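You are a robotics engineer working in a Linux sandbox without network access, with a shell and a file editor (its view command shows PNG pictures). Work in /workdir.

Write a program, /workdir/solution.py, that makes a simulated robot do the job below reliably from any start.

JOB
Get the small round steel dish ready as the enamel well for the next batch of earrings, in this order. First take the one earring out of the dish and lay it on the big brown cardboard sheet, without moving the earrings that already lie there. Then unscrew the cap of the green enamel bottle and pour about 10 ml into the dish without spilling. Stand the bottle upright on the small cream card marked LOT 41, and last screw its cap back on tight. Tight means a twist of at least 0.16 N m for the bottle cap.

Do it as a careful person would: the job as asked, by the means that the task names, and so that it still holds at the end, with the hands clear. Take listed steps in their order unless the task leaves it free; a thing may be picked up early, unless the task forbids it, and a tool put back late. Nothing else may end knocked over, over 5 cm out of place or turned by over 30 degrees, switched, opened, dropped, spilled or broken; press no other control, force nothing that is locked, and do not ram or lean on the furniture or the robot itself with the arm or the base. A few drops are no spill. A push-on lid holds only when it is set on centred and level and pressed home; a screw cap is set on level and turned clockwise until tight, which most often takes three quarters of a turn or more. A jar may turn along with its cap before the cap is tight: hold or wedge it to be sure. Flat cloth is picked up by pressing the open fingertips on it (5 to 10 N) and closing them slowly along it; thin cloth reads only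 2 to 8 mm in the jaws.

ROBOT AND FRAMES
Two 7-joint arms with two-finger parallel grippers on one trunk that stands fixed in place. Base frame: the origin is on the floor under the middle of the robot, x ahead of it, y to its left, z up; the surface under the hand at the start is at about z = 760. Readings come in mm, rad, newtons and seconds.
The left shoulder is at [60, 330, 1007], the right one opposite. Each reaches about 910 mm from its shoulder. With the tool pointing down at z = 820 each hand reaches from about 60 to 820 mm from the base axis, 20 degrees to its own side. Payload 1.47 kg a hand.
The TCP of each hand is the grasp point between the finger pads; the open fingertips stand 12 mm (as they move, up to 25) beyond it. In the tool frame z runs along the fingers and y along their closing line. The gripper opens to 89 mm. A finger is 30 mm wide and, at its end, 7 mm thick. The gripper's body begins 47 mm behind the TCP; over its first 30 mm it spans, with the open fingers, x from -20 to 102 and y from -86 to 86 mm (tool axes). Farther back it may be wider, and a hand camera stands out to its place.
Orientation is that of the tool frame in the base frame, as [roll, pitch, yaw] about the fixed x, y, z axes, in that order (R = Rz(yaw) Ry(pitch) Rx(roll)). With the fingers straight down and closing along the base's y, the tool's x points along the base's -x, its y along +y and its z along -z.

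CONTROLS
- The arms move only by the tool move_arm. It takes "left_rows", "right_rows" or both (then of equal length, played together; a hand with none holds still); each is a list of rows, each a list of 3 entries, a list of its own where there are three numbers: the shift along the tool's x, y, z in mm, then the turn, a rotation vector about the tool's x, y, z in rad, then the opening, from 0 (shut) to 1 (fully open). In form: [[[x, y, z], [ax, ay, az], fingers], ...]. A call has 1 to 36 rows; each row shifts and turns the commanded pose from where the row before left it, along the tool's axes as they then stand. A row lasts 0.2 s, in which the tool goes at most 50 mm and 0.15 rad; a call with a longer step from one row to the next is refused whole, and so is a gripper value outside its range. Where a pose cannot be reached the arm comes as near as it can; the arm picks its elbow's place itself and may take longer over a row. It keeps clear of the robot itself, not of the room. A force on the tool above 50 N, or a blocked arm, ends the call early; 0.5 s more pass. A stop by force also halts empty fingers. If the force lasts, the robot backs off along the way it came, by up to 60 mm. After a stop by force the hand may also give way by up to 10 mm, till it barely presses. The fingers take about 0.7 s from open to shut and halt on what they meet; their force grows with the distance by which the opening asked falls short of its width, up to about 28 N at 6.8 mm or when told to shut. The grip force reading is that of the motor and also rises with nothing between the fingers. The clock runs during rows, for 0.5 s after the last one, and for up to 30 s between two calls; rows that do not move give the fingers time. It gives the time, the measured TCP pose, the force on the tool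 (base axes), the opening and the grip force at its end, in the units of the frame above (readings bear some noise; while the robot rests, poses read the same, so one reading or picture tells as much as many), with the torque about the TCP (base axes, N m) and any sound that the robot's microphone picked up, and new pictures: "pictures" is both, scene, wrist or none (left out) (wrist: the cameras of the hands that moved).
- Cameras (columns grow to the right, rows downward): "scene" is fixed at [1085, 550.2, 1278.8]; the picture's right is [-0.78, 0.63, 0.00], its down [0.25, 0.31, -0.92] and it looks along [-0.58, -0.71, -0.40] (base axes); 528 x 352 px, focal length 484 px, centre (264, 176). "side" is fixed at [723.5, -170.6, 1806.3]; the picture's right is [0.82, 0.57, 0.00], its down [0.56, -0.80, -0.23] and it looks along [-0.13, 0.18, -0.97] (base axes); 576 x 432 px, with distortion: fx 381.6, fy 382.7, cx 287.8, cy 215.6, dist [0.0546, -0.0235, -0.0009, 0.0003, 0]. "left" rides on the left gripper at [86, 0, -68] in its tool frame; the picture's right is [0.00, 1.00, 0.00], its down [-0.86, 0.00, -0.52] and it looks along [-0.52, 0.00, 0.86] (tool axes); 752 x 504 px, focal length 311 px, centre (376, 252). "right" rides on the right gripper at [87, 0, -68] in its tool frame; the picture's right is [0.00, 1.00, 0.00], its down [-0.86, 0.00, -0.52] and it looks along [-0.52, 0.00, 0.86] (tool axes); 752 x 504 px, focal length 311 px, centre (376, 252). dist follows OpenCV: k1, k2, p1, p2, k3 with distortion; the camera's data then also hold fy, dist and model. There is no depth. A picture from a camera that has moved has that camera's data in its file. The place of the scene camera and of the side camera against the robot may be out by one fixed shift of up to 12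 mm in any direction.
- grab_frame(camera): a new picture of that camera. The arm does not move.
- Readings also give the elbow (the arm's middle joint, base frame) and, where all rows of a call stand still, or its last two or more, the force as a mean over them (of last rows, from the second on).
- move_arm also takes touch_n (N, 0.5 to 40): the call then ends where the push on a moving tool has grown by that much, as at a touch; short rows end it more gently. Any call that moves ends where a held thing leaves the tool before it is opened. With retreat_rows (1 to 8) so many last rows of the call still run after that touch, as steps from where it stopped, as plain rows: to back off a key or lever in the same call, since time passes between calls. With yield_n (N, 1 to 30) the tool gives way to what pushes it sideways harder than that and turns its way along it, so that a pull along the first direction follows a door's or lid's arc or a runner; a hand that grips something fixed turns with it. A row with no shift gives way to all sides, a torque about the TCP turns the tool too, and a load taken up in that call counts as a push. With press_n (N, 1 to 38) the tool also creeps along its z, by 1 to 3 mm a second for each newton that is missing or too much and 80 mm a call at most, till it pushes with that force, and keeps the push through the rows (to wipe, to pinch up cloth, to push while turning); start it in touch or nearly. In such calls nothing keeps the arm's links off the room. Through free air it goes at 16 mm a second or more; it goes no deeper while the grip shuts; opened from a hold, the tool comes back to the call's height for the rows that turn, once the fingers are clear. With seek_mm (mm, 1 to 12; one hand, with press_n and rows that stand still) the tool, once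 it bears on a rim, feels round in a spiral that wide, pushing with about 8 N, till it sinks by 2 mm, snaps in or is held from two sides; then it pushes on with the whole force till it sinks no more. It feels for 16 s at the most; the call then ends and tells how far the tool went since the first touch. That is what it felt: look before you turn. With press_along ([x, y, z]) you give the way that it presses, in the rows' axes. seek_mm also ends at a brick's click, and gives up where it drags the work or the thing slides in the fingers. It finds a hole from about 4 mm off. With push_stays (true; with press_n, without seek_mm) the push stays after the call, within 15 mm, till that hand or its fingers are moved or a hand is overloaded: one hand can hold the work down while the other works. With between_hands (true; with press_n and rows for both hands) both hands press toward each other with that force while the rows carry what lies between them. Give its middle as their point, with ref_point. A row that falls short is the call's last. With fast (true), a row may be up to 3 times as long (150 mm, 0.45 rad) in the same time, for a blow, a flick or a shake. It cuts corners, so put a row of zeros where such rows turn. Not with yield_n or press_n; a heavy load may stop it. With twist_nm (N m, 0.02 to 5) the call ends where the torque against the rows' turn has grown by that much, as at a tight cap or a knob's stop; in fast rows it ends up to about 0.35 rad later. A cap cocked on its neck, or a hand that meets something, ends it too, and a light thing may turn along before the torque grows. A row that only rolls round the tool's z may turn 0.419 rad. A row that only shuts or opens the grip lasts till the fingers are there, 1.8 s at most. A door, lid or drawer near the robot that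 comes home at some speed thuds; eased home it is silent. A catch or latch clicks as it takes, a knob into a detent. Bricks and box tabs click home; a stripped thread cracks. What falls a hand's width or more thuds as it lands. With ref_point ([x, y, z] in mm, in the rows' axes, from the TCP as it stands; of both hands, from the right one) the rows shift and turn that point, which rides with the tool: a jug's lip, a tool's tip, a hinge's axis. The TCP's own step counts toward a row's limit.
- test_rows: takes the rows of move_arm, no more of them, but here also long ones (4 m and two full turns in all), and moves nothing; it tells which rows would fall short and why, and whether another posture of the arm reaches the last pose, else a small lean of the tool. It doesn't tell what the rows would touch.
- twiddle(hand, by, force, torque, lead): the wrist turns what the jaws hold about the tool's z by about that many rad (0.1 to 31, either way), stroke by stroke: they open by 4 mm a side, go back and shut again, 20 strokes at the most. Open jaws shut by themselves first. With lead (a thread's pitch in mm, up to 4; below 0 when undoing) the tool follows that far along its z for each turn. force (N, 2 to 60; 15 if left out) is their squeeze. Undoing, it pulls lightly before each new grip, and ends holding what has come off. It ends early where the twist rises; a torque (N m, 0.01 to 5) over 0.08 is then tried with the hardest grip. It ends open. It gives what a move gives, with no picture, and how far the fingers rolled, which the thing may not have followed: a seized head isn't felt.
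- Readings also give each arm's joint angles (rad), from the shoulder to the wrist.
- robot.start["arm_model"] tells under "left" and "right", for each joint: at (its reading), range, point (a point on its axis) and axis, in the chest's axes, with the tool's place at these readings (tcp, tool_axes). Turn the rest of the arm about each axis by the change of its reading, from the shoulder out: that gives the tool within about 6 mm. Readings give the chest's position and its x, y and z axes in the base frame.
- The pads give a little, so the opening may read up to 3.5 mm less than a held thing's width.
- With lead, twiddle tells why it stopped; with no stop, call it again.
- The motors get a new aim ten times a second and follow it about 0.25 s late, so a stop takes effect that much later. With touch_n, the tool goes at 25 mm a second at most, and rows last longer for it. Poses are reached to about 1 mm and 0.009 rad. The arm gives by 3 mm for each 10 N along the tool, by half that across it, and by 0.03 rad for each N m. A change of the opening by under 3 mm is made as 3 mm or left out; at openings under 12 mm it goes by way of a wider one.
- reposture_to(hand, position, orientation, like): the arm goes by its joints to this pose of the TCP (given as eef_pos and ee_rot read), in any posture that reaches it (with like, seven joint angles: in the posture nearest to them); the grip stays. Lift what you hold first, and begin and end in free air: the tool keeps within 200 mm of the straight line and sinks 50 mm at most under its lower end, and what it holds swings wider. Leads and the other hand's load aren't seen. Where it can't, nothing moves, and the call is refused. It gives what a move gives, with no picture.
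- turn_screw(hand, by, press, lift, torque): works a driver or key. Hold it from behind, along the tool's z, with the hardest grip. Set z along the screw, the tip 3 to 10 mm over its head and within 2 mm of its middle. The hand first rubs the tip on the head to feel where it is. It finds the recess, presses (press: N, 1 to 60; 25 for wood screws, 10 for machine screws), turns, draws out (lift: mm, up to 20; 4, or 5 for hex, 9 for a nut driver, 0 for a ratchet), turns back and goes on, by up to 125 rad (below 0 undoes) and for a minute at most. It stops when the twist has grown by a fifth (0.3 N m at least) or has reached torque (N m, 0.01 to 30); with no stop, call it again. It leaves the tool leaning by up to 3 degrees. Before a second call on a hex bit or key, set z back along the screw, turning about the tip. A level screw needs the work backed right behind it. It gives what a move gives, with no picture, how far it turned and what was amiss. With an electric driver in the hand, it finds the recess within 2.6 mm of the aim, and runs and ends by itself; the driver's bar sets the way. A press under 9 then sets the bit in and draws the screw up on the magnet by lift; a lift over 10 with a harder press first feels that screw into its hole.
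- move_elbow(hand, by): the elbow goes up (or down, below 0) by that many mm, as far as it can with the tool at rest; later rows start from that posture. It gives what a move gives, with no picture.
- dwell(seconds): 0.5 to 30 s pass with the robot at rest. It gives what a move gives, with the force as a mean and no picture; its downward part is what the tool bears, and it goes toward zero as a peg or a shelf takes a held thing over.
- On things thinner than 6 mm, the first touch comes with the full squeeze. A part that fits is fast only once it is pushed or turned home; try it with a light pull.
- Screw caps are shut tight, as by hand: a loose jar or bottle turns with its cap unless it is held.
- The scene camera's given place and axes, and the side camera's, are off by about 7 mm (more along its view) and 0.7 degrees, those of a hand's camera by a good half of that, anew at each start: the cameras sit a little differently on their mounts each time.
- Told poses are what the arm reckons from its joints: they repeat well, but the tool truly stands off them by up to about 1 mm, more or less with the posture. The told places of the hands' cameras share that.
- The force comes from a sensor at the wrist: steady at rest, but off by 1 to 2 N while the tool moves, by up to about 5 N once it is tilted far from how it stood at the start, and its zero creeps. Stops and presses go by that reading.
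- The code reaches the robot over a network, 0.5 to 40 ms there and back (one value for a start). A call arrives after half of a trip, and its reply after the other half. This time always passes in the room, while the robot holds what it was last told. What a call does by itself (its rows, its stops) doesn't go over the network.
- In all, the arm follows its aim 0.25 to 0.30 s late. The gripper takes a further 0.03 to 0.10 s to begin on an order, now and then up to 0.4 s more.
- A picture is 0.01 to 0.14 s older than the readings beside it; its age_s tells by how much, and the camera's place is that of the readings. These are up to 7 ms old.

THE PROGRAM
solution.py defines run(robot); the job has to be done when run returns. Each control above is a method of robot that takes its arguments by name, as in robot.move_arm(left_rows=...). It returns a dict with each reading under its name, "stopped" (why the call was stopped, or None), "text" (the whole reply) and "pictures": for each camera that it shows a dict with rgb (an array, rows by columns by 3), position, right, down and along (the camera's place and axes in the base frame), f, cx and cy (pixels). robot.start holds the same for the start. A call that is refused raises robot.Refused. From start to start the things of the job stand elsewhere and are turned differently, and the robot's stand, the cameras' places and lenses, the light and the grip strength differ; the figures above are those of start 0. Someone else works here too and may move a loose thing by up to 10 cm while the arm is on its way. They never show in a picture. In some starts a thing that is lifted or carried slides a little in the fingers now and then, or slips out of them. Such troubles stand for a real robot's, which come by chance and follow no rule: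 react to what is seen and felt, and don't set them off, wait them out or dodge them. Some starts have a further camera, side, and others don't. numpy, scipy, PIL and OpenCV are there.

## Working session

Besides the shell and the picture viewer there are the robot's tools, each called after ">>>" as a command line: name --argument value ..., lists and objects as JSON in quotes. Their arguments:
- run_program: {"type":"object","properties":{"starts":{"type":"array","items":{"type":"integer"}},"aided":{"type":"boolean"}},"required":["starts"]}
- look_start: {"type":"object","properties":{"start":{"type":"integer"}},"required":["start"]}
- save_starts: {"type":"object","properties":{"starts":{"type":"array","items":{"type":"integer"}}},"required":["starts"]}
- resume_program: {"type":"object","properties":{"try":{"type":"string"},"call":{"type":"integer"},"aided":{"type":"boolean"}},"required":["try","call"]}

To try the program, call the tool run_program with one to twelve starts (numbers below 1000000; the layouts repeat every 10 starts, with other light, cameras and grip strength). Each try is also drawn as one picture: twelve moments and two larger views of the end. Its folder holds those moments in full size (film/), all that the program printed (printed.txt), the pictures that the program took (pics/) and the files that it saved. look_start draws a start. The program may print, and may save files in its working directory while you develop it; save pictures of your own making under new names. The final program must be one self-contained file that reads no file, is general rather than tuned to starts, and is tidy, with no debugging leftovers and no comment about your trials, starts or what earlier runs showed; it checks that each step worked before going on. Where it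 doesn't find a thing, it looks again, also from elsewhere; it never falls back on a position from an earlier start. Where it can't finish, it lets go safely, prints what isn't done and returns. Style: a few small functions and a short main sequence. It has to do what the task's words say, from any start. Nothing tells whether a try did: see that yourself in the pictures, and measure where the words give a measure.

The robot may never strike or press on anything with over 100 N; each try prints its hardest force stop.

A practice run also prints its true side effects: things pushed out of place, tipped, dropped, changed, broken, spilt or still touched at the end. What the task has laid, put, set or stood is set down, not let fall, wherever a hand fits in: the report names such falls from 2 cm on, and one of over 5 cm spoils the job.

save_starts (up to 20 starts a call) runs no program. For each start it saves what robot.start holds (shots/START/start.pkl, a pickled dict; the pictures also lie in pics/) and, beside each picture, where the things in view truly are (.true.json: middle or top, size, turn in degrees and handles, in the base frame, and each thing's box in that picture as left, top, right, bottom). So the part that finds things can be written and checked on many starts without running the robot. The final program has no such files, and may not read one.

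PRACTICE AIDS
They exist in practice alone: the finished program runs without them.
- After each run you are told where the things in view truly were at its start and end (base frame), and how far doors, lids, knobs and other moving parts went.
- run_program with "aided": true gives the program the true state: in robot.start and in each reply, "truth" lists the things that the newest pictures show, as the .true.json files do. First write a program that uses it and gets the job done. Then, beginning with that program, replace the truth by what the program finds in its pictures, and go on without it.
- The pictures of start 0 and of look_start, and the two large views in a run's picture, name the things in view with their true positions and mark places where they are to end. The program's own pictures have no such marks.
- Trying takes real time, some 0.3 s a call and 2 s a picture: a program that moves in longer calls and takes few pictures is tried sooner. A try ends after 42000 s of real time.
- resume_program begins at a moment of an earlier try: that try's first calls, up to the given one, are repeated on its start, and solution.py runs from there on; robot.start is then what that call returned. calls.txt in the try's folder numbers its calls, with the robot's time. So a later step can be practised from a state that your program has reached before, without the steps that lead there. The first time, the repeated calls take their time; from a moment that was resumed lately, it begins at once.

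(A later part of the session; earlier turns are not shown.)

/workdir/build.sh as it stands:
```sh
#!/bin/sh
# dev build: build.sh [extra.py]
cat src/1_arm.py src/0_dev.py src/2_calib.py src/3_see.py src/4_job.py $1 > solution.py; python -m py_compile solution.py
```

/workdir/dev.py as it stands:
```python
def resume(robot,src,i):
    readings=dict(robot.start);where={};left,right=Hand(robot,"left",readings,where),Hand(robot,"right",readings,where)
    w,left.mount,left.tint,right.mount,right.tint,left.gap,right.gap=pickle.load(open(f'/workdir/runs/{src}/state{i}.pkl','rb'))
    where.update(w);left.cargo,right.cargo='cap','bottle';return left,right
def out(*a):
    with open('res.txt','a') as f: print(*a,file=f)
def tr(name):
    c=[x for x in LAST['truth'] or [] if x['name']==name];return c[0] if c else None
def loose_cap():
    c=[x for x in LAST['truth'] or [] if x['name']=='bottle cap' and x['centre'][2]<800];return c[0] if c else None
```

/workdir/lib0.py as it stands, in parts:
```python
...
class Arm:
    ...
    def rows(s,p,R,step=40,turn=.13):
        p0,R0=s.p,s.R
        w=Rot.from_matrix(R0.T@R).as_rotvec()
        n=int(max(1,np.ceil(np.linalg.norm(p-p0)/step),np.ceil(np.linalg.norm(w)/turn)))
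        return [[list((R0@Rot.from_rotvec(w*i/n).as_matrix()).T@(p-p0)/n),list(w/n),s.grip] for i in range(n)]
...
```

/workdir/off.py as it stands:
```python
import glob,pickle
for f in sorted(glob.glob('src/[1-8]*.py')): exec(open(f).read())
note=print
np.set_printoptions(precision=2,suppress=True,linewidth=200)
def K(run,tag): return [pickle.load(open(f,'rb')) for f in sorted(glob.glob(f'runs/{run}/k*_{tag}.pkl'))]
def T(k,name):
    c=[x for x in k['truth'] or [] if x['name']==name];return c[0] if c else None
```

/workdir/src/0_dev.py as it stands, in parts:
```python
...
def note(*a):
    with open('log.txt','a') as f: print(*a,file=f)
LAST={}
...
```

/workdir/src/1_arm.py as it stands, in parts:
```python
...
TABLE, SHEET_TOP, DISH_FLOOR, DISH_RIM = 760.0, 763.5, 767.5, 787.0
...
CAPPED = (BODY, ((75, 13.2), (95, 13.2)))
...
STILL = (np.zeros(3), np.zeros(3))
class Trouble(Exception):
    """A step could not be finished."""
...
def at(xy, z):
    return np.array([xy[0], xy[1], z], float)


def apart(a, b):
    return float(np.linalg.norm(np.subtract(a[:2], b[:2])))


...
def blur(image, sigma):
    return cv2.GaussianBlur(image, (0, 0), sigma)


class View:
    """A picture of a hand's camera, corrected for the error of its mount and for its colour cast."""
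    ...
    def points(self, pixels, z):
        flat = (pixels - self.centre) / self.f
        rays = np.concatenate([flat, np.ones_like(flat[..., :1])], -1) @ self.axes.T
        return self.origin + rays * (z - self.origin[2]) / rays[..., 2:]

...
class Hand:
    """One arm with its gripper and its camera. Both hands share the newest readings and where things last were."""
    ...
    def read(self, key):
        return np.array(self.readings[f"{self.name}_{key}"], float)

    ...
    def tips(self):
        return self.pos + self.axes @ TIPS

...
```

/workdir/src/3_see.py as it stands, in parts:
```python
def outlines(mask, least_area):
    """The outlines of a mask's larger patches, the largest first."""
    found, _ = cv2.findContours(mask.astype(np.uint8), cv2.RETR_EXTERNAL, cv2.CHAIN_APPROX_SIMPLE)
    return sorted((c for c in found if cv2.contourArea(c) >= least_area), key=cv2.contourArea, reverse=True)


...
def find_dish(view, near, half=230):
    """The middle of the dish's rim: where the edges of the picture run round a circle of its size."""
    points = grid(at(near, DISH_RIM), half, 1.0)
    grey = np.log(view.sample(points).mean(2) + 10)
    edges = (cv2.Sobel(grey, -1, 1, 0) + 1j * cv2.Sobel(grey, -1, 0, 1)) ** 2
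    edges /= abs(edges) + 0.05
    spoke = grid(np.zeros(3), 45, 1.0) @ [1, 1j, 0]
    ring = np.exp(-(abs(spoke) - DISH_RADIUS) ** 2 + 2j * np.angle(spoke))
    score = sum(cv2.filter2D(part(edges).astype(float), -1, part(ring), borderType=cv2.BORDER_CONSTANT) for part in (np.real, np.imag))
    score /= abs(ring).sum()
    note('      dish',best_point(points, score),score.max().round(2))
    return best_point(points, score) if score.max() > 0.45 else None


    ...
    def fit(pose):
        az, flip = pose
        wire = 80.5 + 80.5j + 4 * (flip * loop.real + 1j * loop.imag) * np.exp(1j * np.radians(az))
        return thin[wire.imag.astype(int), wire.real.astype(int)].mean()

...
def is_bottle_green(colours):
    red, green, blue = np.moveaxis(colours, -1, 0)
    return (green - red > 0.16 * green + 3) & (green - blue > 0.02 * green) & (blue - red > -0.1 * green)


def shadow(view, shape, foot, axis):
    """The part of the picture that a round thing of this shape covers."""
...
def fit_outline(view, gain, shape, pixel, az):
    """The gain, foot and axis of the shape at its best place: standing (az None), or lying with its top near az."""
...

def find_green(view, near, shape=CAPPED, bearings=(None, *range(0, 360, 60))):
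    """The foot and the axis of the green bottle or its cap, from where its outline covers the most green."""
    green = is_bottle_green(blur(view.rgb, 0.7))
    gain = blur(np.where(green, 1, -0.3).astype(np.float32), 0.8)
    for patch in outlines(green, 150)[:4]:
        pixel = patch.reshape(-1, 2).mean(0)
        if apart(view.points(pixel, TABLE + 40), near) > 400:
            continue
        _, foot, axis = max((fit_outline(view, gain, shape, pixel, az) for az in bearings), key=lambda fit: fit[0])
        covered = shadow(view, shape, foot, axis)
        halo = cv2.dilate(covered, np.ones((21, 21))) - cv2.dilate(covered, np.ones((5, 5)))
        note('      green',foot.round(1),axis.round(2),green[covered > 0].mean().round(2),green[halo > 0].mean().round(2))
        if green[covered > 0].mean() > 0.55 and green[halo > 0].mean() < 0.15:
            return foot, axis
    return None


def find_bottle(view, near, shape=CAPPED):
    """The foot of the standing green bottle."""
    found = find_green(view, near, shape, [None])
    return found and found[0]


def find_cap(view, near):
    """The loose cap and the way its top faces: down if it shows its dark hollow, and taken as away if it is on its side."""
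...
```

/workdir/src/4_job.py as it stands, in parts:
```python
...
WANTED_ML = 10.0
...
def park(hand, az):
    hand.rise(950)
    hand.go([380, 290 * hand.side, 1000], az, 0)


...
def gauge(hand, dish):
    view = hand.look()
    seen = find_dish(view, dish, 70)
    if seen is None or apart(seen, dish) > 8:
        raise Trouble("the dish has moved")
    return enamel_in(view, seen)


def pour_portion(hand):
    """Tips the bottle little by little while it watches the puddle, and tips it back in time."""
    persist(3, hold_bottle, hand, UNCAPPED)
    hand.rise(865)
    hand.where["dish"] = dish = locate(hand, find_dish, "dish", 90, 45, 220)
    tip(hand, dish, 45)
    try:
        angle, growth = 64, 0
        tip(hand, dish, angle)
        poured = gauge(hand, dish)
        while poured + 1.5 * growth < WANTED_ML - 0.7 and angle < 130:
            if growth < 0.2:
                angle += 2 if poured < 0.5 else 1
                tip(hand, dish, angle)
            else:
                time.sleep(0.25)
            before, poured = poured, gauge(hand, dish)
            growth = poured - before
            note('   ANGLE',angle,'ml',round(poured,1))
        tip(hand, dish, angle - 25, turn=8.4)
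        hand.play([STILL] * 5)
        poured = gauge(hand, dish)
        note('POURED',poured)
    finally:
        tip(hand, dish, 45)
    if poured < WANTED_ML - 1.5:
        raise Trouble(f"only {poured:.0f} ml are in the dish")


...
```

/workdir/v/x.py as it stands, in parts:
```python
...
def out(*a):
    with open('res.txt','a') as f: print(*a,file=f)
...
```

```bash
cd /workdir; python - <<'E'
import re
p='src/3_see.py';s=open(p).read()
s=s.replace("if score.max() > 0.45 else None","if score.max() > 0.37 else None")
old=s[s.index("def find_green("):s.index("def find_bottle(")]
new='''def find_green(view, near, shape=CAPPED, bearings=(None, *range(0, 360, 60))):
    """The foot and the axis of the green bottle or its cap, from the green patch that fills its outline best."""
    green = is_bottle_green(blur(view.rgb, 0.7))
    gain = blur(np.where(green, 1, -0.3).astype(np.float32), 0.8)
    best, found = 0.55, None
    for patch in outlines(green, 150)[:4]:
        pixel = patch.reshape(-1, 2).mean(0)
        if apart(view.points(pixel, TABLE + 40), near) > 400:
            continue
        _, foot, axis = max((fit_outline(view, gain, shape, pixel, az) for az in bearings), key=lambda fit: fit[0])
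        covered = shadow(view, shape, foot, axis)
        halo = cv2.dilate(covered, np.ones((21, 21))) - cv2.dilate(covered, np.ones((5, 5)))
        note('      green',foot.round(1),axis.round(2),green[covered > 0].mean().round(2),green[halo > 0].mean().round(2))
        match = green[covered > 0].mean() - 3 * green[halo > 0].mean()
        if match > best:
            best, found = match, (foot, axis)
    return found


'''
s=s.replace(old,new);open(p,'w').write(s)
p='src/4_job.py';s=open(p).read()
s=s.replace("apart(seen, dish) > 8:","apart(seen, dish) > 12:")
s=s.replace("while poured + 1.5 * growth < WANTED_ML - 0.7 and","while poured + 0.5 * growth < WANTED_ML - 0.4 and")
open(p,'w').write(s)
E
grep -h "      green" runs/02[2-8]*/log.txt runs/019*/log.txt | awk '{print $(NF-1), $NF}' | sort | uniq -c | tr '\n' ';'; grep -h "      bottle" runs/022*/log.txt | head -5; cat e16.py
```

```text
      1 0.0 0.0;      1 0.12 0.02;      1 0.19 0.02;      1 0.52 0.06;      1 0.57 0.07;      1 0.59 0.05;      1 0.6 0.06;      1 0.62 0.07;      1 0.66 0.06;      2 0.66 0.07;      1 0.67 0.05;      1 0.67 0.06;      1 0.67 0.07;      1 0.68 0.05;      1 0.69 0.05;      1 0.73 0.08;      1 0.93 0.0;     16 0.95 0.0;      6 0.96 0.0;      3 0.97 0.0;      8 0.98 0.0;     13 0.99 0.0;     18 1.0 0.0;      bottle [827.  102.4] 0.99 0.0
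      bottle [828.6 103.8] 0.98 0.0
      bottle [828.  104.8] 1.0 0.0
      bottle [828.9 104.1] 0.96 0.0
      bottle [ 389.5 -149.5] 0.99 0.0
def drops(h,right,where):
    rng=np.random.default_rng(int(abs(h.mount[0])*1000))
    for n in range(10):
        z=[925,925,860,820][n%4];tilt=[0,0,0,0,30,50][n%6]
        h.go([420,130,z],340,tilt);h.grip(60,twist_nm=5);h.go([420,130,930],340,0,twist_nm=5)
        h.look_at(np.array([420,130,TABLE]),340,15,300);c=loose_cap()
        if c is None: out('lost');return
        p=np.array(c['centre'],float)
        h.look_at(p,340,15,170);c=loose_cap();p=np.array(c['centre'],float)
        h.look_at(p,420,15,170)
        out(n,z,tilt,c)
        h.reach(at(p,850),c['yaw']%180+270,0);h.go(at(p,TABLE+TIP+3),step=10,touch_n=3);out('   grip',h.grip(0));h.rise(850)
STEPS=STEPS[:3]+(('d',drops),)
```

```bash
cd /workdir; cat >> dev.py <<'E'
SLIP=[]  # entries: [cargo, caller name, n-th such call, share of rows]
_play=Hand.play
def play(self,rows,**opt):
    names=[f.function for f in __import__('inspect').stack()[1:7]]
    if SLIP and self.holds and self.cargo==SLIP[0][0] and SLIP[0][1] in names:
        SLIP[0][2]-=1
        if SLIP[0][2]<=0:
            k=max(1,int(round(SLIP.pop(0)[3]*len(rows))));LAST.pop('aim',None)
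            if k>1: _play(self,rows[:k-1],**opt)
            out('slip',self.cargo,names[:4],self.tips.round())
            self.where[self.cargo]=at(self.tips,TABLE)
            part=[[list(map(float,rows[k-1][0])),list(map(float,rows[k-1][1])),0.62]]+[[[0,0,0],[0,0,0],0.62]]*2
            self.readings.update(self.robot.move_arm(**{f"{self.name}_rows":part},pictures='none'))
            self.where[self.cargo]=at(self.tips,TABLE)
            _play(self,[STILL])
            note('!! INJECTED SLIP',self.cargo)
            if not opt: raise Trouble('injected slip')
            return True
    return _play(self,rows,**opt)
Hand.play=play
def seed(left): return np.random.default_rng(int(abs(left.mount[0])*1e4))
E
cat > e20.py <<'E'
def arm(left,right):
    r=seed(left);n=int(r.choice([1,2,2,2]));SLIP.append(['bottle','set_down',n,r.uniform(0.6,1) if n==1 else r.uniform(0.1,1)])
STEPS=(STEPS[0],('arm',arm),('p',lambda l,r:park(r,80)),STEPS[2])
E
cat dev.py e20.py > v/x.py; ./build.sh v/x.py
cat > v/t.py <<'E'
exec(open('off.py').read())
note=lambda *a:None
import glob,time
n=ok=0
for f in sorted(glob.glob('runs/023_start*/k*_drops.pkl')):
    k=pickle.load(open(f,'rb'));c=[x for x in k['truth'] if x['name']=='bottle cap' and x['centre'][2]<800]
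    if not c: continue
    c=c[0];v=View(k['pic'],k['mount'],k['tint']);r=find_cap(v,np.array(c['centre'],float));n+=1
    if r is None or apart(r[0],c['centre'])>4: print(f,r,c['centre'],c['tilt'])
    else: ok+=1
print(ok,n)
E
python v/t.py
```

```text
runs/023_start58/k037_drops.pkl None [605.0, 77.0, 767.0] 0
runs/023_start58/k040_drops.pkl (array([417.6 , 117.76, 760.  ]), array([0., 0., 1.])) [414.0, 116.0, 767.0] 0
88 90
```

>>> run_program --starts '[60,61,62,63,64,65,66,67,68,69]' --aided true

```text
start 60: the program ran to its end; ended at 117 s after 79 calls; force stops 0; side effects: enamel green is still touched; enamel green/cap is still touched; picture: runs/029_start60/film.png
truly, at the start (base frame, mm): green earring middle [590.0, -60.0, 769.0], turned 90.0 degrees; cardboard sheet middle [758.0, -183.0, 762.0], turned 90.0 degrees; green enamel bottle middle [639.0, 145.0, 806.0], turned -72.0 degrees; steel dish middle [590.0, -60.0, 774.0], turned 90.0 degrees; lot card middle [480.0, 20.0, 760.0], turned 90.0 degrees; bottle cap middle [570.0, 275.0, 852.0], turned 90.0 degrees; bottle cap middle [515.0, 330.0, 852.0], turned 90.0 degrees; bottle cap middle [639.0, 145.0, 848.0], turned -72.0 degrees; yellow enamel bottle middle [570.0, 275.0, 808.0], turned 90.0 degrees; black enamel bottle middle [515.0, 330.0, 808.0], turned 90.0 degrees; spray button middle [685.0, 87.0, 861.0], slid to -0.0 (shut 0.0, open 5.0); bottle cap middle [575.0, 385.0, 852.0], turned 90.0 degrees; bottle cap middle [510.0, 450.0, 864.0], turned -90.0 degrees; thinner spray bottle middle [685.0, 87.0, 805.0], turned 30.0 degrees; white enamel bottle middle [575.0, 385.0, 808.0], turned 90.0 degrees; bottle cap middle [742.0, 125.0, 837.0], turned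 90.0 degrees
truly, at the end (base frame, mm): green earring middle [590.0, -60.0, 769.0], turned 90.0 degrees; cardboard sheet middle [758.0, -183.0, 762.0], turned 90.0 degrees; green enamel bottle middle [387.0, -149.0, 806.0], turned -71.0 degrees; steel dish middle [590.0, -60.0, 774.0], turned 90.0 degrees; lot card middle [480.0, 20.0, 760.0], turned 90.0 degrees; bottle cap middle [380.0, 170.0, 813.0], turned -169.0 degrees; bottle cap middle [515.0, 330.0, 852.0], turned 90.0 degrees; black enamel bottle middle [515.0, 330.0, 808.0], turned 90.0 degrees; bottle cap middle [570.0, 275.0, 852.0], turned 90.0 degrees; yellow enamel bottle middle [570.0, 275.0, 808.0], turned 90.0 degrees; bottle cap middle [575.0, 385.0, 852.0], turned 90.0 degrees; white enamel bottle middle [575.0, 385.0, 808.0], turned 90.0 degrees; hardener bottle middle [510.0, 450.0, 814.0], turned -90.0 degrees; bottle cap middle [510.0, 450.0, 864.0], turned -90.0 degrees; thinner spray bottle middle [685.0, 87.0, 805.0], turned 30.0 degrees; spray button middle [685.0, 87.0, 861.0], slid to -0.0 (shut 0.0, open 5.0)
truly, parts that move: spray button slides from 0 (shut) to 5 (open) mm: -0 at the start, -0 to -0 on the way, -0 at the end
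Done.

start 61: the program ran to its end; ended at 122 s after 78 calls; force stops 0; side effects: enamel green is still touched; enamel green/cap is still touched; picture: runs/029_start61/film.png
truly, at the start (base frame, mm): green earring middle [640.0, -60.0, 769.0], turned 90.0 degrees; cardboard sheet middle [808.0, -183.0, 762.0], turned 90.0 degrees; green enamel bottle middle [718.0, 210.0, 806.0], turned 7.0 degrees; steel dish middle [640.0, -60.0, 774.0], turned 90.0 degrees; lot card middle [532.0, 69.0, 760.0], turned -114.0 degrees; bottle cap middle [565.0, 330.0, 852.0], turned 90.0 degrees; bottle cap middle [620.0, 275.0, 852.0], turned 90.0 degrees; black enamel bottle middle [565.0, 330.0, 808.0], turned 90.0 degrees; yellow enamel bottle middle [620.0, 275.0, 808.0], turned 90.0 degrees; bottle cap middle [560.0, 450.0, 864.0], turned -90.0 degrees; bottle cap middle [625.0, 385.0, 852.0], turned 90.0 degrees; bottle cap middle [718.0, 210.0, 848.0], turned 7.0 degrees; white enamel bottle middle [625.0, 385.0, 808.0], turned 90.0 degrees; hardener bottle middle [560.0, 450.0, 814.0], turned -90.0 degrees; spray button middle [735.0, 87.0, 861.0], slid to -0.0 (shut 0.0, open 5.0); thinner spray bottle middle [735.0, 87.0, 805.0], turned 30.0 degrees
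truly, at the end (base frame, mm): green earring middle [640.0, -60.0, 769.0], turned 90.0 degrees; cardboard sheet middle [808.0, -183.0, 762.0], turned 90.0 degrees; green enamel bottle middle [386.0, -151.0, 806.0], turned 9.0 degrees; steel dish middle [640.0, -60.0, 774.0], turned 90.0 degrees; lot card middle [532.0, 69.0, 760.0], turned -114.0 degrees; bottle cap middle [379.0, 168.0, 810.0], turned -89.0 degrees; bottle cap middle [565.0, 330.0, 852.0], turned 90.0 degrees; black enamel bottle middle [565.0, 330.0, 808.0], turned 90.0 degrees; bottle cap middle [620.0, 275.0, 852.0], turned 90.0 degrees; yellow enamel bottle middle [620.0, 275.0, 808.0], turned 90.0 degrees; bottle cap middle [625.0, 385.0, 852.0], turned 90.0 degrees; white enamel bottle middle [625.0, 385.0, 808.0], turned 90.0 degrees; hardener bottle middle [560.0, 450.0, 814.0], turned -90.0 degrees; bottle cap middle [560.0, 450.0, 864.0], turned -90.0 degrees; thinner spray bottle middle [735.0, 87.0, 805.0], turned 30.0 degrees; spray button middle [735.0, 87.0, 861.0], slid to -0.0 (shut 0.0, open 5.0)
truly, parts that move: spray button slides from 0 (shut) to 5 (open) mm: -0 at the start, -0 to -0 on the way, -0 at the end
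Done.

start 62: the program ran to its end; ended at 252 s after 154 calls; force stops 0; side effects: enamel green tipped; enamel green/cap was dropped, not set down; enamel green was dropped, not set down; picture: runs/029_start62/film.png
truly, at the start (base frame, mm): green earring middle [590.0, -61.0, 769.0], turned 90.0 degrees; cardboard sheet middle [758.0, -184.0, 762.0], turned 90.0 degrees; green enamel bottle middle [802.0, 65.0, 806.0], turned -55.0 degrees; steel dish middle [590.0, -60.0, 774.0], turned 90.0 degrees; lot card middle [483.0, -7.0, 760.0], turned 8.0 degrees; bottle cap middle [570.0, 275.0, 852.0], turned 90.0 degrees; bottle cap middle [515.0, 330.0, 852.0], turned 90.0 degrees; yellow enamel bottle middle [570.0, 275.0, 808.0], turned 90.0 degrees; black enamel bottle middle [515.0, 330.0, 808.0], turned 90.0 degrees; spray button middle [685.0, 86.0, 861.0], slid to -0.0 (shut 0.0, open 5.0); bottle cap middle [575.0, 385.0, 852.0], turned 90.0 degrees; bottle cap middle [510.0, 450.0, 864.0], turned -90.0 degrees; white enamel bottle middle [575.0, 385.0, 808.0], turned 90.0 degrees; thinner spray bottle middle [685.0, 86.0, 805.0], turned 30.0 degrees; bottle cap middle [742.0, 125.0, 837.0], turned 90.0 degrees; hardener bottle middle [510.0, 450.0, 814.0], turned -90.0 degrees
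truly, at the end (base frame, mm): green earring middle [590.0, -61.0, 769.0], turned 90.0 degrees; cardboard sheet middle [758.0, -184.0, 762.0], turned 90.0 degrees; green enamel bottle middle [813.0, 131.0, 776.0], turned -18.0 degrees; steel dish middle [590.0, -60.0, 774.0], turned 90.0 degrees; lot card middle [483.0, -7.0, 760.0], turned 8.0 degrees; bottle cap middle [742.0, 125.0, 837.0], turned 90.0 degrees; spray button middle [685.0, 86.0, 861.0], slid to -0.0 (shut 0.0, open 5.0); red enamel bottle middle [742.0, 125.0, 800.0], turned 90.0 degrees; bottle cap middle [827.0, 170.0, 776.0], turned -18.0 degrees; thinner spray bottle middle [685.0, 86.0, 805.0], turned 30.0 degrees; stained stirring stick middle [761.0, 168.0, 761.0], turned 140.0 degrees; bare metal earring middle [881.0, 52.0, 762.0], turned -175.0 degrees; toothpick middle [721.0, 54.0, 761.0], turned 117.0 degrees; muddy-dotted earring middle [897.0, 206.0, 762.0], turned -70.0 degrees; red earring middle [723.0, -12.0, 770.0], turned 30.0 degrees; red earring middle [738.0, -11.0, 767.0], turned 171.0 degrees
truly, parts that move: spray button slides from 0 (shut) to 5 (open) mm: -0 at the start, -0 to -0 on the way, -0 at the end
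Not done: open the green bottle (the fingers missed the bottle).

start 63: the program ran to its end; ended at 244 s after 150 calls; force stops 0; side effects: enamel green tipped; picture: runs/029_start63/film.png
truly, at the start (base frame, mm): cardboard sheet middle [808.0, -233.0, 762.0], turned 90.0 degrees; green enamel bottle middle [875.0, 190.0, 806.0], turned -125.0 degrees; steel dish middle [640.0, -110.0, 774.0], turned 90.0 degrees; lot card middle [530.0, -30.0, 760.0], turned 90.0 degrees; bottle cap middle [565.0, 280.0, 852.0], turned 90.0 degrees; bottle cap middle [620.0, 225.0, 852.0], turned 90.0 degrees; black enamel bottle middle [565.0, 280.0, 808.0], turned 90.0 degrees; yellow enamel bottle middle [620.0, 225.0, 808.0], turned 90.0 degrees; bottle cap middle [560.0, 400.0, 864.0], turned -90.0 degrees; bottle cap middle [625.0, 335.0, 852.0], turned 90.0 degrees; hardener bottle middle [560.0, 400.0, 814.0], turned -90.0 degrees; white enamel bottle middle [625.0, 335.0, 808.0], turned 90.0 degrees; spray button middle [735.0, 37.0, 861.0], slid to -0.0 (shut 0.0, open 5.0)
truly, at the end (base frame, mm): green earring middle [640.0, -110.0, 769.0], turned 90.0 degrees; cardboard sheet middle [808.0, -233.0, 762.0], turned 90.0 degrees; green enamel bottle middle [885.0, 129.0, 777.0], turned -170.0 degrees; steel dish middle [640.0, -110.0, 774.0], turned 90.0 degrees; lot card middle [530.0, -30.0, 760.0], turned 90.0 degrees; bottle cap middle [792.0, 75.0, 837.0], turned 90.0 degrees; blanks drawer middle [900.0, 279.0, 834.0], slid to 0.0 (shut 0.0, open 85.0); bottle cap middle [892.0, 88.0, 777.0], turned -170.0 degrees; red enamel bottle middle [792.0, 75.0, 800.0], turned 90.0 degrees; spray button middle [735.0, 37.0,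 861.0], slid to -0.0 (shut 0.0, open 5.0); muddy-dotted earring middle [947.0, 157.0, 762.0], turned -70.0 degrees; stained stirring stick middle [811.0, 118.0, 761.0], turned 140.0 degrees; stained rag middle [999.0, 118.0, 765.0], its own corners [[1009.0, 123.0, 760.0], [1003.0, 180.0, 760.0], [980.0, 186.0, 760.0], [1018.0, 105.0, 763.0]], 37% lying open; thinner spray bottle middle [735.0, 37.0, 805.0], turned 30.0 degrees; bare metal earring middle [931.0, 2.0, 762.0], turned -175.0 degrees; crumpled red paper middle [992.0, 45.0, 762.0], its own corners [[1019.0, 39.0, 763.0], [998.0, 69.0, 764.0], [965.0, 50.0, 763.0], [986.0, 22.0, 763.0]], 100% lying open
truly, parts that move: spray button slides from 0 (shut) to 5 (open) mm: -0 at the start, -0 to -0 on the way, -0 at the end; blanks drawer slides from 0 (shut) to 85 (open) mm: -0 at the start, -0 to -0 on the way, 0 at the end
Not done: open the green bottle (the fingers missed the bottle).

start 64: the program ran to its end; ended at 119 s after 79 calls; force stops 0; side effects: enamel green is still touched; enamel green/cap is still touched; picture: runs/029_start64/film.png
truly, at the start (base frame, mm): cardboard sheet middle [758.0, -234.0, 762.0], turned 90.0 degrees; green enamel bottle middle [828.0, 103.0, 806.0], turned -35.0 degrees; steel dish middle [590.0, -110.0, 774.0], turned 90.0 degrees; lot card middle [471.0, 1.0, 760.0], turned 84.0 degrees; bottle cap middle [515.0, 280.0, 852.0], turned 90.0 degrees; bottle cap middle [570.0, 225.0, 852.0], turned 90.0 degrees; black enamel bottle middle [515.0, 280.0, 808.0], turned 90.0 degrees; bottle cap middle [510.0, 400.0, 864.0], turned -90.0 degrees; bottle cap middle [575.0, 335.0, 852.0], turned 90.0 degrees; yellow enamel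 bottle middle [570.0, 225.0, 808.0], turned 90.0 degrees; white enamel bottle middle [575.0, 335.0, 808.0], turned 90.0 degrees; hardener bottle middle [510.0, 400.0, 814.0], turned -90.0 degrees; spray button middle [685.0, 36.0, 861.0], slid to -0.0 (shut 0.0, open 5.0)
truly, at the end (base frame, mm): green earring middle [590.0, -111.0, 769.0], turned 90.0 degrees; cardboard sheet middle [758.0, -234.0, 762.0], turned 90.0 degrees; green enamel bottle middle [388.0, -149.0, 806.0], turned -38.0 degrees; steel dish middle [590.0, -110.0, 774.0], turned 90.0 degrees; lot card middle [471.0, 1.0, 760.0], turned 84.0 degrees; bottle cap middle [381.0, 168.0, 814.0], turned -137.0 degrees; bottle cap middle [515.0, 280.0, 852.0], turned 90.0 degrees; black enamel bottle middle [515.0, 280.0, 808.0], turned 90.0 degrees; bottle cap middle [570.0, 225.0, 852.0], turned 90.0 degrees; yellow enamel bottle middle [570.0, 225.0, 808.0], turned 90.0 degrees; bottle cap middle [575.0, 335.0, 852.0], turned 90.0 degrees; white enamel bottle middle [575.0, 335.0, 808.0], turned 90.0 degrees; hardener bottle middle [510.0, 400.0, 814.0], turned -90.0 degrees; bottle cap middle [510.0, 400.0, 864.0], turned -90.0 degrees; mixing cup middle [685.0, 270.0, 786.0], turned 90.0 degrees; thinner spray bottle middle [685.0, 36.0, 805.0], turned 30.0 degrees
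truly, parts that move: spray button slides from 0 (shut) to 5 (open) mm: -0 at the start, -0 to -0 on the way, -0 at the end; blanks drawer slides from 0 (shut) to 85 (open) mm: -0 at the start, -0 to -0 on the way, -0 at the end
Done.

start 65: the program ran to its end; ended at 138 s after 81 calls; force stops 0; side effects: enamel green is still touched; enamel green/cap is still touched; enamel green was dropped, not set down; enamel green/cap was dropped, not set down; picture: runs/029_start65/film.png
truly, at the start (base frame, mm): cardboard sheet middle [758.0, -233.0, 762.0], turned 90.0 degrees; green enamel bottle middle [887.0, 88.0, 806.0], turned 13.0 degrees; steel dish middle [590.0, -110.0, 774.0], turned 90.0 degrees; lot card middle [471.0, 8.0, 760.0], turned -178.0 degrees; bottle cap middle [515.0, 280.0, 852.0], turned 90.0 degrees; bottle cap middle [570.0, 225.0, 852.0], turned 90.0 degrees; black enamel bottle middle [515.0, 280.0, 808.0], turned 90.0 degrees; yellow enamel bottle middle [570.0, 225.0, 808.0], turned 90.0 degrees; bottle cap middle [575.0, 335.0, 852.0], turned 90.0 degrees; spray button middle [685.0, 37.0, 861.0], slid to -0.0 (shut 0.0, open 5.0); bottle cap middle [510.0, 400.0, 864.0], turned -90.0 degrees; white enamel bottle middle [575.0, 335.0, 808.0], turned 90.0 degrees; thinner spray bottle middle [685.0, 37.0, 805.0], turned 30.0 degrees; hardener bottle middle [510.0, 400.0, 814.0], turned -90.0 degrees
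truly, at the end (base frame, mm): green earring middle [594.0, -113.0, 769.0], turned 88.0 degrees; cardboard sheet middle [758.0, -233.0, 762.0], turned 90.0 degrees; green enamel bottle middle [392.0, -151.0, 806.0], turned -148.0 degrees; steel dish middle [596.0, -113.0, 774.0], turned 88.0 degrees; lot card middle [471.0, 8.0, 760.0], turned -178.0 degrees; bottle cap middle [380.0, 169.0, 813.0], turned 115.0 degrees; bottle cap middle [515.0, 280.0, 852.0], turned 90.0 degrees; black enamel bottle middle [515.0, 280.0, 808.0], turned 90.0 degrees; bottle cap middle [570.0, 225.0, 852.0], turned 90.0 degrees; yellow enamel bottle middle [570.0, 225.0, 808.0], turned 90.0 degrees; bottle cap middle [575.0, 335.0, 852.0], turned 90.0 degrees; white enamel bottle middle [575.0, 335.0, 808.0], turned 90.0 degrees; hardener bottle middle [510.0, 400.0, 814.0], turned -90.0 degrees; bottle cap middle [510.0, 400.0, 864.0], turned -90.0 degrees; mixing cup middle [685.0, 270.0, 786.0], turned 90.0 degrees; thinner spray bottle middle [685.0, 37.0, 805.0], turned 30.0 degrees
truly, parts that move: spray button slides from 0 (shut) to 5 (open) mm: -0 at the start, -0 to -0 on the way, -0 at the end; blanks drawer slides from 0 (shut) to 85 (open) mm: -0 at the start, -0 to -0 on the way, -0 at the end
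solution.py:426: RuntimeWarning: Mean of empty slice.
  note('      green',foot.round(1),axis.round(2),green[covered > 0].mean().round(2),green[halo > 0].mean().round(2))
  ret = ret.dtype.type(ret / rcount)
solution.py:427: RuntimeWarning: Mean of empty slice.
  match = green[covered > 0].mean() - 3 * green[halo > 0].mean()
Done.

start 66: the program ran to its end; ended at 139 s after 80 calls; force stops 0; side effects: enamel green is still touched; enamel green/cap is still touched; picture: runs/029_start66/film.png
truly, at the start (base frame, mm): green earring middle [590.0, -61.0, 769.0], turned 90.0 degrees; cardboard sheet middle [758.0, -184.0, 762.0], turned 90.0 degrees; green enamel bottle middle [818.0, 239.0, 806.0], turned -128.0 degrees; steel dish middle [590.0, -60.0, 774.0], turned 90.0 degrees; lot card middle [488.0, -102.0, 760.0], turned 0.0 degrees; bottle cap middle [515.0, 330.0, 852.0], turned 90.0 degrees; bottle cap middle [570.0, 275.0, 852.0], turned 90.0 degrees; spray button middle [685.0, 86.0, 861.0], slid to -0.0 (shut 0.0, open 5.0); black enamel bottle middle [515.0, 330.0, 808.0], turned 90.0 degrees; yellow enamel bottle middle [570.0, 275.0, 808.0], turned 90.0 degrees; bottle cap middle [575.0, 385.0, 852.0], turned 90.0 degrees; bottle cap middle [510.0, 450.0, 864.0], turned -90.0 degrees; thinner spray bottle middle [685.0, 86.0, 805.0], turned 30.0 degrees; white enamel bottle middle [575.0, 385.0, 808.0], turned 90.0 degrees; hardener bottle middle [510.0, 450.0, 814.0], turned -90.0 degrees; cigarette butt middle [575.0, -441.0, 767.0], turned -20.0 degrees
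truly, at the end (base frame, mm): green earring middle [590.0, -61.0, 769.0], turned 90.0 degrees; cardboard sheet middle [758.0, -184.0, 762.0], turned 90.0 degrees; green enamel bottle middle [356.0, -144.0, 806.0], turned -12.0 degrees; steel dish middle [590.0, -60.0, 774.0], turned 90.0 degrees; lot card middle [488.0, -102.0, 760.0], turned 0.0 degrees; bottle cap middle [379.0, 170.0, 803.0], turned -110.0 degrees; bottle cap middle [515.0, 330.0, 852.0], turned 90.0 degrees; black enamel bottle middle [515.0, 330.0, 808.0], turned 90.0 degrees; bottle cap middle [570.0, 275.0, 852.0], turned 90.0 degrees; yellow enamel bottle middle [570.0, 275.0, 808.0], turned 90.0 degrees; bottle cap middle [575.0, 385.0, 852.0], turned 90.0 degrees; white enamel bottle middle [575.0, 385.0, 808.0], turned 90.0 degrees; hardener bottle middle [510.0, 450.0, 814.0], turned -90.0 degrees; bottle cap middle [510.0, 450.0, 864.0], turned -90.0 degrees; thinner spray bottle middle [685.0, 86.0, 805.0], turned 30.0 degrees; spray button middle [685.0, 86.0, 861.0], slid to -0.0 (shut 0.0, open 5.0)
truly, parts that move: spray button slides from 0 (shut) to 5 (open) mm: -0 at the start, -0 to -0 on the way, -0 at the end
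Done.

start 67: the program ran to its end; ended at 118 s after 80 calls; force stops 0; side effects: enamel green is still touched; enamel green/cap is still touched; picture: runs/029_start67/film.png
truly, at the start (base frame, mm): cardboard sheet middle [808.0, -184.0, 762.0], turned 90.0 degrees; green enamel bottle middle [542.0, 141.0, 806.0], turned -92.0 degrees; steel dish middle [640.0, -60.0, 774.0], turned 90.0 degrees; lot card middle [542.0, 58.0, 760.0], turned -104.0 degrees; bottle cap middle [542.0, 141.0, 848.0], turned -92.0 degrees; bottle cap middle [565.0, 330.0, 852.0], turned 90.0 degrees; bottle cap middle [620.0, 275.0, 852.0], turned 90.0 degrees; black enamel bottle middle [565.0, 330.0, 808.0], turned 90.0 degrees; yellow enamel bottle middle [620.0, 275.0, 808.0], turned 90.0 degrees; bottle cap middle [625.0, 385.0, 852.0], turned 90.0 degrees; bottle cap middle [560.0, 450.0, 864.0], turned -90.0 degrees; spray button middle [735.0, 86.0, 861.0], slid to -0.0 (shut 0.0, open 5.0); white enamel bottle middle [625.0, 385.0, 808.0], turned 90.0 degrees; hardener bottle middle [560.0, 450.0, 814.0], turned -90.0 degrees; thinner spray bottle middle [735.0, 86.0, 805.0], turned 30.0 degrees; bottle cap middle [792.0, 125.0, 837.0], turned 90.0 degrees
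truly, at the end (base frame, mm): green earring middle [640.0, -61.0, 769.0], turned 90.0 degrees; cardboard sheet middle [808.0, -184.0, 762.0], turned 90.0 degrees; green enamel bottle middle [389.0, -149.0, 806.0], turned -92.0 degrees; steel dish middle [640.0, -60.0, 774.0], turned 90.0 degrees; lot card middle [542.0, 58.0, 760.0], turned -104.0 degrees; bottle cap middle [380.0, 170.0, 812.0], turned 169.0 degrees; bottle cap middle [565.0, 330.0, 852.0], turned 90.0 degrees; black enamel bottle middle [565.0, 330.0, 808.0], turned 90.0 degrees; bottle cap middle [620.0, 275.0, 852.0], turned 90.0 degrees; yellow enamel bottle middle [620.0, 275.0, 808.0], turned 90.0 degrees; bottle cap middle [625.0, 385.0, 852.0], turned 90.0 degrees; white enamel bottle middle [625.0, 385.0, 808.0], turned 90.0 degrees; hardener bottle middle [560.0, 450.0, 814.0], turned -90.0 degrees; bottle cap middle [560.0, 450.0, 864.0], turned -90.0 degrees; thinner spray bottle middle [735.0, 86.0, 805.0], turned 30.0 degrees; spray button middle [735.0, 86.0, 861.0], slid to -0.0 (shut 0.0, open 5.0)
truly, parts that move: spray button slides from 0 (shut) to 5 (open) mm: -0 at the start, -0 to -0 on the way, -0 at the end
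Done.

start 68: the program ran to its end; ended at 140 s after 81 calls; force stops 0; side effects: enamel green is still touched; enamel green/cap is still touched; picture: runs/029_start68/film.png
truly, at the start (base frame, mm): green earring middle [590.0, -61.0, 769.0], turned 90.0 degrees; cardboard sheet middle [758.0, -184.0, 762.0], turned 90.0 degrees; green enamel bottle middle [587.0, 220.0, 806.0], turned 35.0 degrees; steel dish middle [590.0, -60.0, 774.0], turned 90.0 degrees; lot card middle [480.0, 20.0, 760.0], turned 90.0 degrees; bottle cap middle [515.0, 330.0, 852.0], turned 90.0 degrees; bottle cap middle [570.0, 275.0, 852.0], turned 90.0 degrees; bottle cap middle [587.0, 220.0, 848.0], turned 35.0 degrees; black enamel bottle middle [515.0, 330.0, 808.0], turned 90.0 degrees; yellow enamel bottle middle [570.0, 275.0, 808.0], turned 90.0 degrees; bottle cap middle [575.0, 385.0, 852.0], turned 90.0 degrees; bottle cap middle [510.0, 450.0, 864.0], turned -90.0 degrees; white enamel bottle middle [575.0, 385.0, 808.0], turned 90.0 degrees; hardener bottle middle [510.0, 450.0, 814.0], turned -90.0 degrees; spray button middle [685.0, 86.0, 861.0], slid to -0.0 (shut 0.0, open 5.0); thinner spray bottle middle [685.0, 86.0, 805.0], turned 30.0 degrees
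truly, at the end (base frame, mm): green earring middle [590.0, -61.0, 769.0], turned 90.0 degrees; cardboard sheet middle [758.0, -184.0, 762.0], turned 90.0 degrees; green enamel bottle middle [382.0, -142.0, 806.0], turned -72.0 degrees; steel dish middle [590.0, -60.0, 774.0], turned 90.0 degrees; lot card middle [480.0, 20.0, 760.0], turned 90.0 degrees; bottle cap middle [378.0, 168.0, 813.0], turned -169.0 degrees; bottle cap middle [515.0, 330.0, 852.0], turned 90.0 degrees; black enamel bottle middle [515.0, 330.0, 808.0], turned 90.0 degrees; bottle cap middle [570.0, 275.0, 852.0], turned 90.0 degrees; yellow enamel bottle middle [570.0, 275.0, 808.0], turned 90.0 degrees; bottle cap middle [575.0, 385.0, 852.0], turned 90.0 degrees; white enamel bottle middle [575.0, 385.0, 808.0], turned 90.0 degrees; hardener bottle middle [510.0, 450.0, 814.0], turned -90.0 degrees; bottle cap middle [510.0, 450.0, 864.0], turned -90.0 degrees; thinner spray bottle middle [685.0, 86.0, 805.0], turned 30.0 degrees; spray button middle [685.0, 86.0, 861.0], slid to -0.0 (shut 0.0, open 5.0)
truly, parts that move: spray button slides from 0 (shut) to 5 (open) mm: -0 at the start, -0 to -0 on the way, -0 at the end
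Done.

start 69: the program ran to its end; ended at 125 s after 80 calls; force stops 0; side effects: enamel green is still touched; enamel green/cap is still touched; picture: runs/029_start69/film.png
truly, at the start (base frame, mm): green earring middle [590.0, -10.0, 769.0], turned 90.0 degrees; cardboard sheet middle [758.0, -133.0, 762.0], turned 90.0 degrees; green enamel bottle middle [677.0, 252.0, 806.0], turned 153.0 degrees; steel dish middle [590.0, -10.0, 774.0], turned 90.0 degrees; lot card middle [511.0, 104.0, 760.0], turned 76.0 degrees; bottle cap middle [515.0, 380.0, 852.0], turned 90.0 degrees; bottle cap middle [570.0, 325.0, 852.0], turned 90.0 degrees; black enamel bottle middle [515.0, 380.0, 808.0], turned 90.0 degrees; yellow enamel bottle middle [570.0, 325.0, 808.0], turned 90.0 degrees; bottle cap middle [575.0, 435.0, 852.0], turned 90.0 degrees; bottle cap middle [510.0, 500.0, 864.0], turned -90.0 degrees; bottle cap middle [677.0, 252.0, 848.0], turned 153.0 degrees; spray button middle [684.0, 137.0, 861.0], slid to -0.0 (shut 0.0, open 5.0); white enamel bottle middle [575.0, 435.0, 808.0], turned 90.0 degrees; hardener bottle middle [510.0, 500.0, 814.0], turned -90.0 degrees; cigarette butt middle [575.0, -390.0, 767.0], turned -20.0 degrees
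truly, at the end (base frame, mm): green earring middle [590.0, -10.0, 769.0], turned 90.0 degrees; cardboard sheet middle [758.0, -133.0, 762.0], turned 90.0 degrees; green enamel bottle middle [388.0, -151.0, 806.0], turned 150.0 degrees; steel dish middle [590.0, -10.0, 774.0], turned 90.0 degrees; lot card middle [511.0, 104.0, 760.0], turned 76.0 degrees; bottle cap middle [379.0, 167.0, 812.0], turned 52.0 degrees; bottle cap middle [570.0, 325.0, 852.0], turned 90.0 degrees; yellow enamel bottle middle [570.0, 325.0, 808.0], turned 90.0 degrees; bottle cap middle [515.0, 380.0, 852.0], turned 90.0 degrees; black enamel bottle middle [515.0, 380.0, 808.0], turned 90.0 degrees; cigarette butt middle [575.0, -390.0, 767.0], turned -20.0 degrees; thinner spray bottle middle [684.0, 137.0, 805.0], turned 30.0 degrees; spray button middle [684.0, 137.0, 861.0], slid to -0.0 (shut 0.0, open 5.0); bottle cap middle [575.0, 435.0, 852.0], turned 90.0 degrees; white enamel bottle middle [575.0, 435.0, 808.0], turned 90.0 degrees; black ashtray middle [621.0, -403.0, 774.0], turned 89.0 degrees
truly, parts that move: spray button slides from 0 (shut) to 5 (open) mm: -0 at the start, -0 to -0 on the way, -0 at the end
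Done.
```

```bash
cd /workdir; for s in 60 61 62 63 64 65 66 67 68 69; do echo == $s $(cat runs/029_start$s/res.txt); grep -E "TROUBLE|TRUE green enamel" runs/029_start$s/log.txt | cut -c1-130 | head -14; done
```

```text
== 60 slip bottle ['go', 'set_down', 'fetch_bottle', 'persist'] [640. 146. 892.]
     TRUE green enamel bottle (639.0, 145.0, 806.0, -72.0, 0)
!! TROUBLE fetch_bottle injected slip
     TRUE green enamel bottle (388.0, -149.0, 806.0, -72.0, 0)
== 61 slip bottle ['go', 'set_down', 'fetch_bottle', 'persist'] [721. 211. 946.]
     TRUE green enamel bottle (718.0, 210.0, 806.0, 7.0, 0)
!! TROUBLE fetch_bottle injected slip
     TRUE green enamel bottle (717.0, 212.0, 806.0, 10.0, 0)
     TRUE green enamel bottle (387.0, -151.0, 806.0, 9.0, 0)
== 62 slip bottle ['go', 'set_down', 'fetch_bottle', 'persist'] [810. 63. 929.]
     TRUE green enamel bottle (802.0, 65.0, 806.0, -55.0, 0)
!! TROUBLE fetch_bottle injected slip
     TRUE green enamel bottle (815.0, 130.0, 777.0, -19.0, 90)
!! TROUBLE fetch_bottle the fingers missed the bottle
!! TROUBLE fetch_bottle the fingers missed the bottle
!! TROUBLE fetch_bottle the fingers missed the bottle
!! TROUBLE fetch_bottle the fingers missed the bottle
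!! TROUBLE hand_over_bottle the fingers missed the bottle
!! TROUBLE fetch_bottle the fingers missed the bottle
!! TROUBLE fetch_bottle the fingers missed the bottle
!! TROUBLE fetch_bottle the fingers missed the bottle
!! TROUBLE fetch_bottle the fingers missed the bottle
!! TROUBLE fetch_bottle the fingers missed the bottle
!! TROUBLE hand_over_bottle the fingers missed the bottle
== 63 slip bottle ['go', 'set_down', 'fetch_bottle', 'persist'] [884. 189. 928.]
     TRUE green enamel bottle (875.0, 190.0, 806.0, -125.0, 0)
!! TROUBLE fetch_bottle injected slip
     TRUE green enamel bottle (885.0, 129.0, 777.0, -170.0, 90)
!! TROUBLE fetch_bottle the fingers missed the bottle
!! TROUBLE fetch_bottle the fingers missed the bottle
!! TROUBLE fetch_bottle the fingers missed the bottle
!! TROUBLE fetch_bottle the fingers missed the bottle
!! TROUBLE hand_over_bottle the fingers missed the bottle
!! TROUBLE fetch_bottle the fingers missed the bottle
!! TROUBLE fetch_bottle the fingers missed the bottle
!! TROUBLE fetch_bottle the fingers missed the bottle
!! TROUBLE fetch_bottle the fingers missed the bottle
!! TROUBLE fetch_bottle the fingers missed the bottle
!! TROUBLE hand_over_bottle the fingers missed the bottle
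== 64 slip bottle ['go', 'reach', 'set_down', 'fetch_bottle'] [539. -66. 966.]
     TRUE green enamel bottle (828.0, 103.0, 806.0, -35.0, 0)
!! TROUBLE fetch_bottle injected slip
     TRUE green enamel bottle (531.0, -64.0, 806.0, -39.0, 0)
     TRUE green enamel bottle (388.0, -149.0, 806.0, -39.0, 0)
== 65 slip bottle ['go', 'reach', 'set_down', 'fetch_bottle'] [522. -89. 965.]
     TRUE green enamel bottle (887.0, 88.0, 806.0, 13.0, 0)
!! TROUBLE fetch_bottle injected slip
     TRUE green enamel bottle (552.0, -45.0, 777.0, -69.0, 90)
     TRUE green enamel bottle (392.0, -152.0, 806.0, -147.0, 0)
== 66 slip bottle ['go', 'reach', 'set_down', 'fetch_bottle'] [752. 177. 964.]
     TRUE green enamel bottle (818.0, 239.0, 806.0, -128.0, 0)
!! TROUBLE fetch_bottle injected slip
     TRUE green enamel bottle (660.0, 168.0, 777.0, -84.0, 90)
     TRUE green enamel bottle (356.0, -144.0, 806.0, -12.0, 0)
== 67 slip bottle ['go', 'reach', 'set_down', 'fetch_bottle'] [423. -87. 965.]
     TRUE green enamel bottle (542.0, 141.0, 806.0, -92.0, 0)
!! TROUBLE fetch_bottle injected slip
     TRUE green enamel bottle (421.0, -88.0, 806.0, -93.0, 0)
     TRUE green enamel bottle (388.0, -149.0, 806.0, -93.0, 0)
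== 68 slip bottle ['go', 'reach', 'set_down', 'fetch_bottle'] [508. 68. 965.]
     TRUE green enamel bottle (587.0, 220.0, 806.0, 35.0, 0)
!! TROUBLE fetch_bottle injected slip
     TRUE green enamel bottle (517.0, 133.0, 777.0, -4.0, 90)
     TRUE green enamel bottle (383.0, -142.0, 806.0, -72.0, 0)
== 69 slip bottle ['go', 'reach', 'set_down', 'fetch_bottle'] [433. -90. 965.]
     TRUE green enamel bottle (677.0, 252.0, 806.0, 153.0, 0)
!! TROUBLE fetch_bottle injected slip
     TRUE green enamel bottle (433.0, -88.0, 806.0, 150.0, 0)
     TRUE green enamel bottle (388.0, -151.0, 806.0, 150.0, 0)
```

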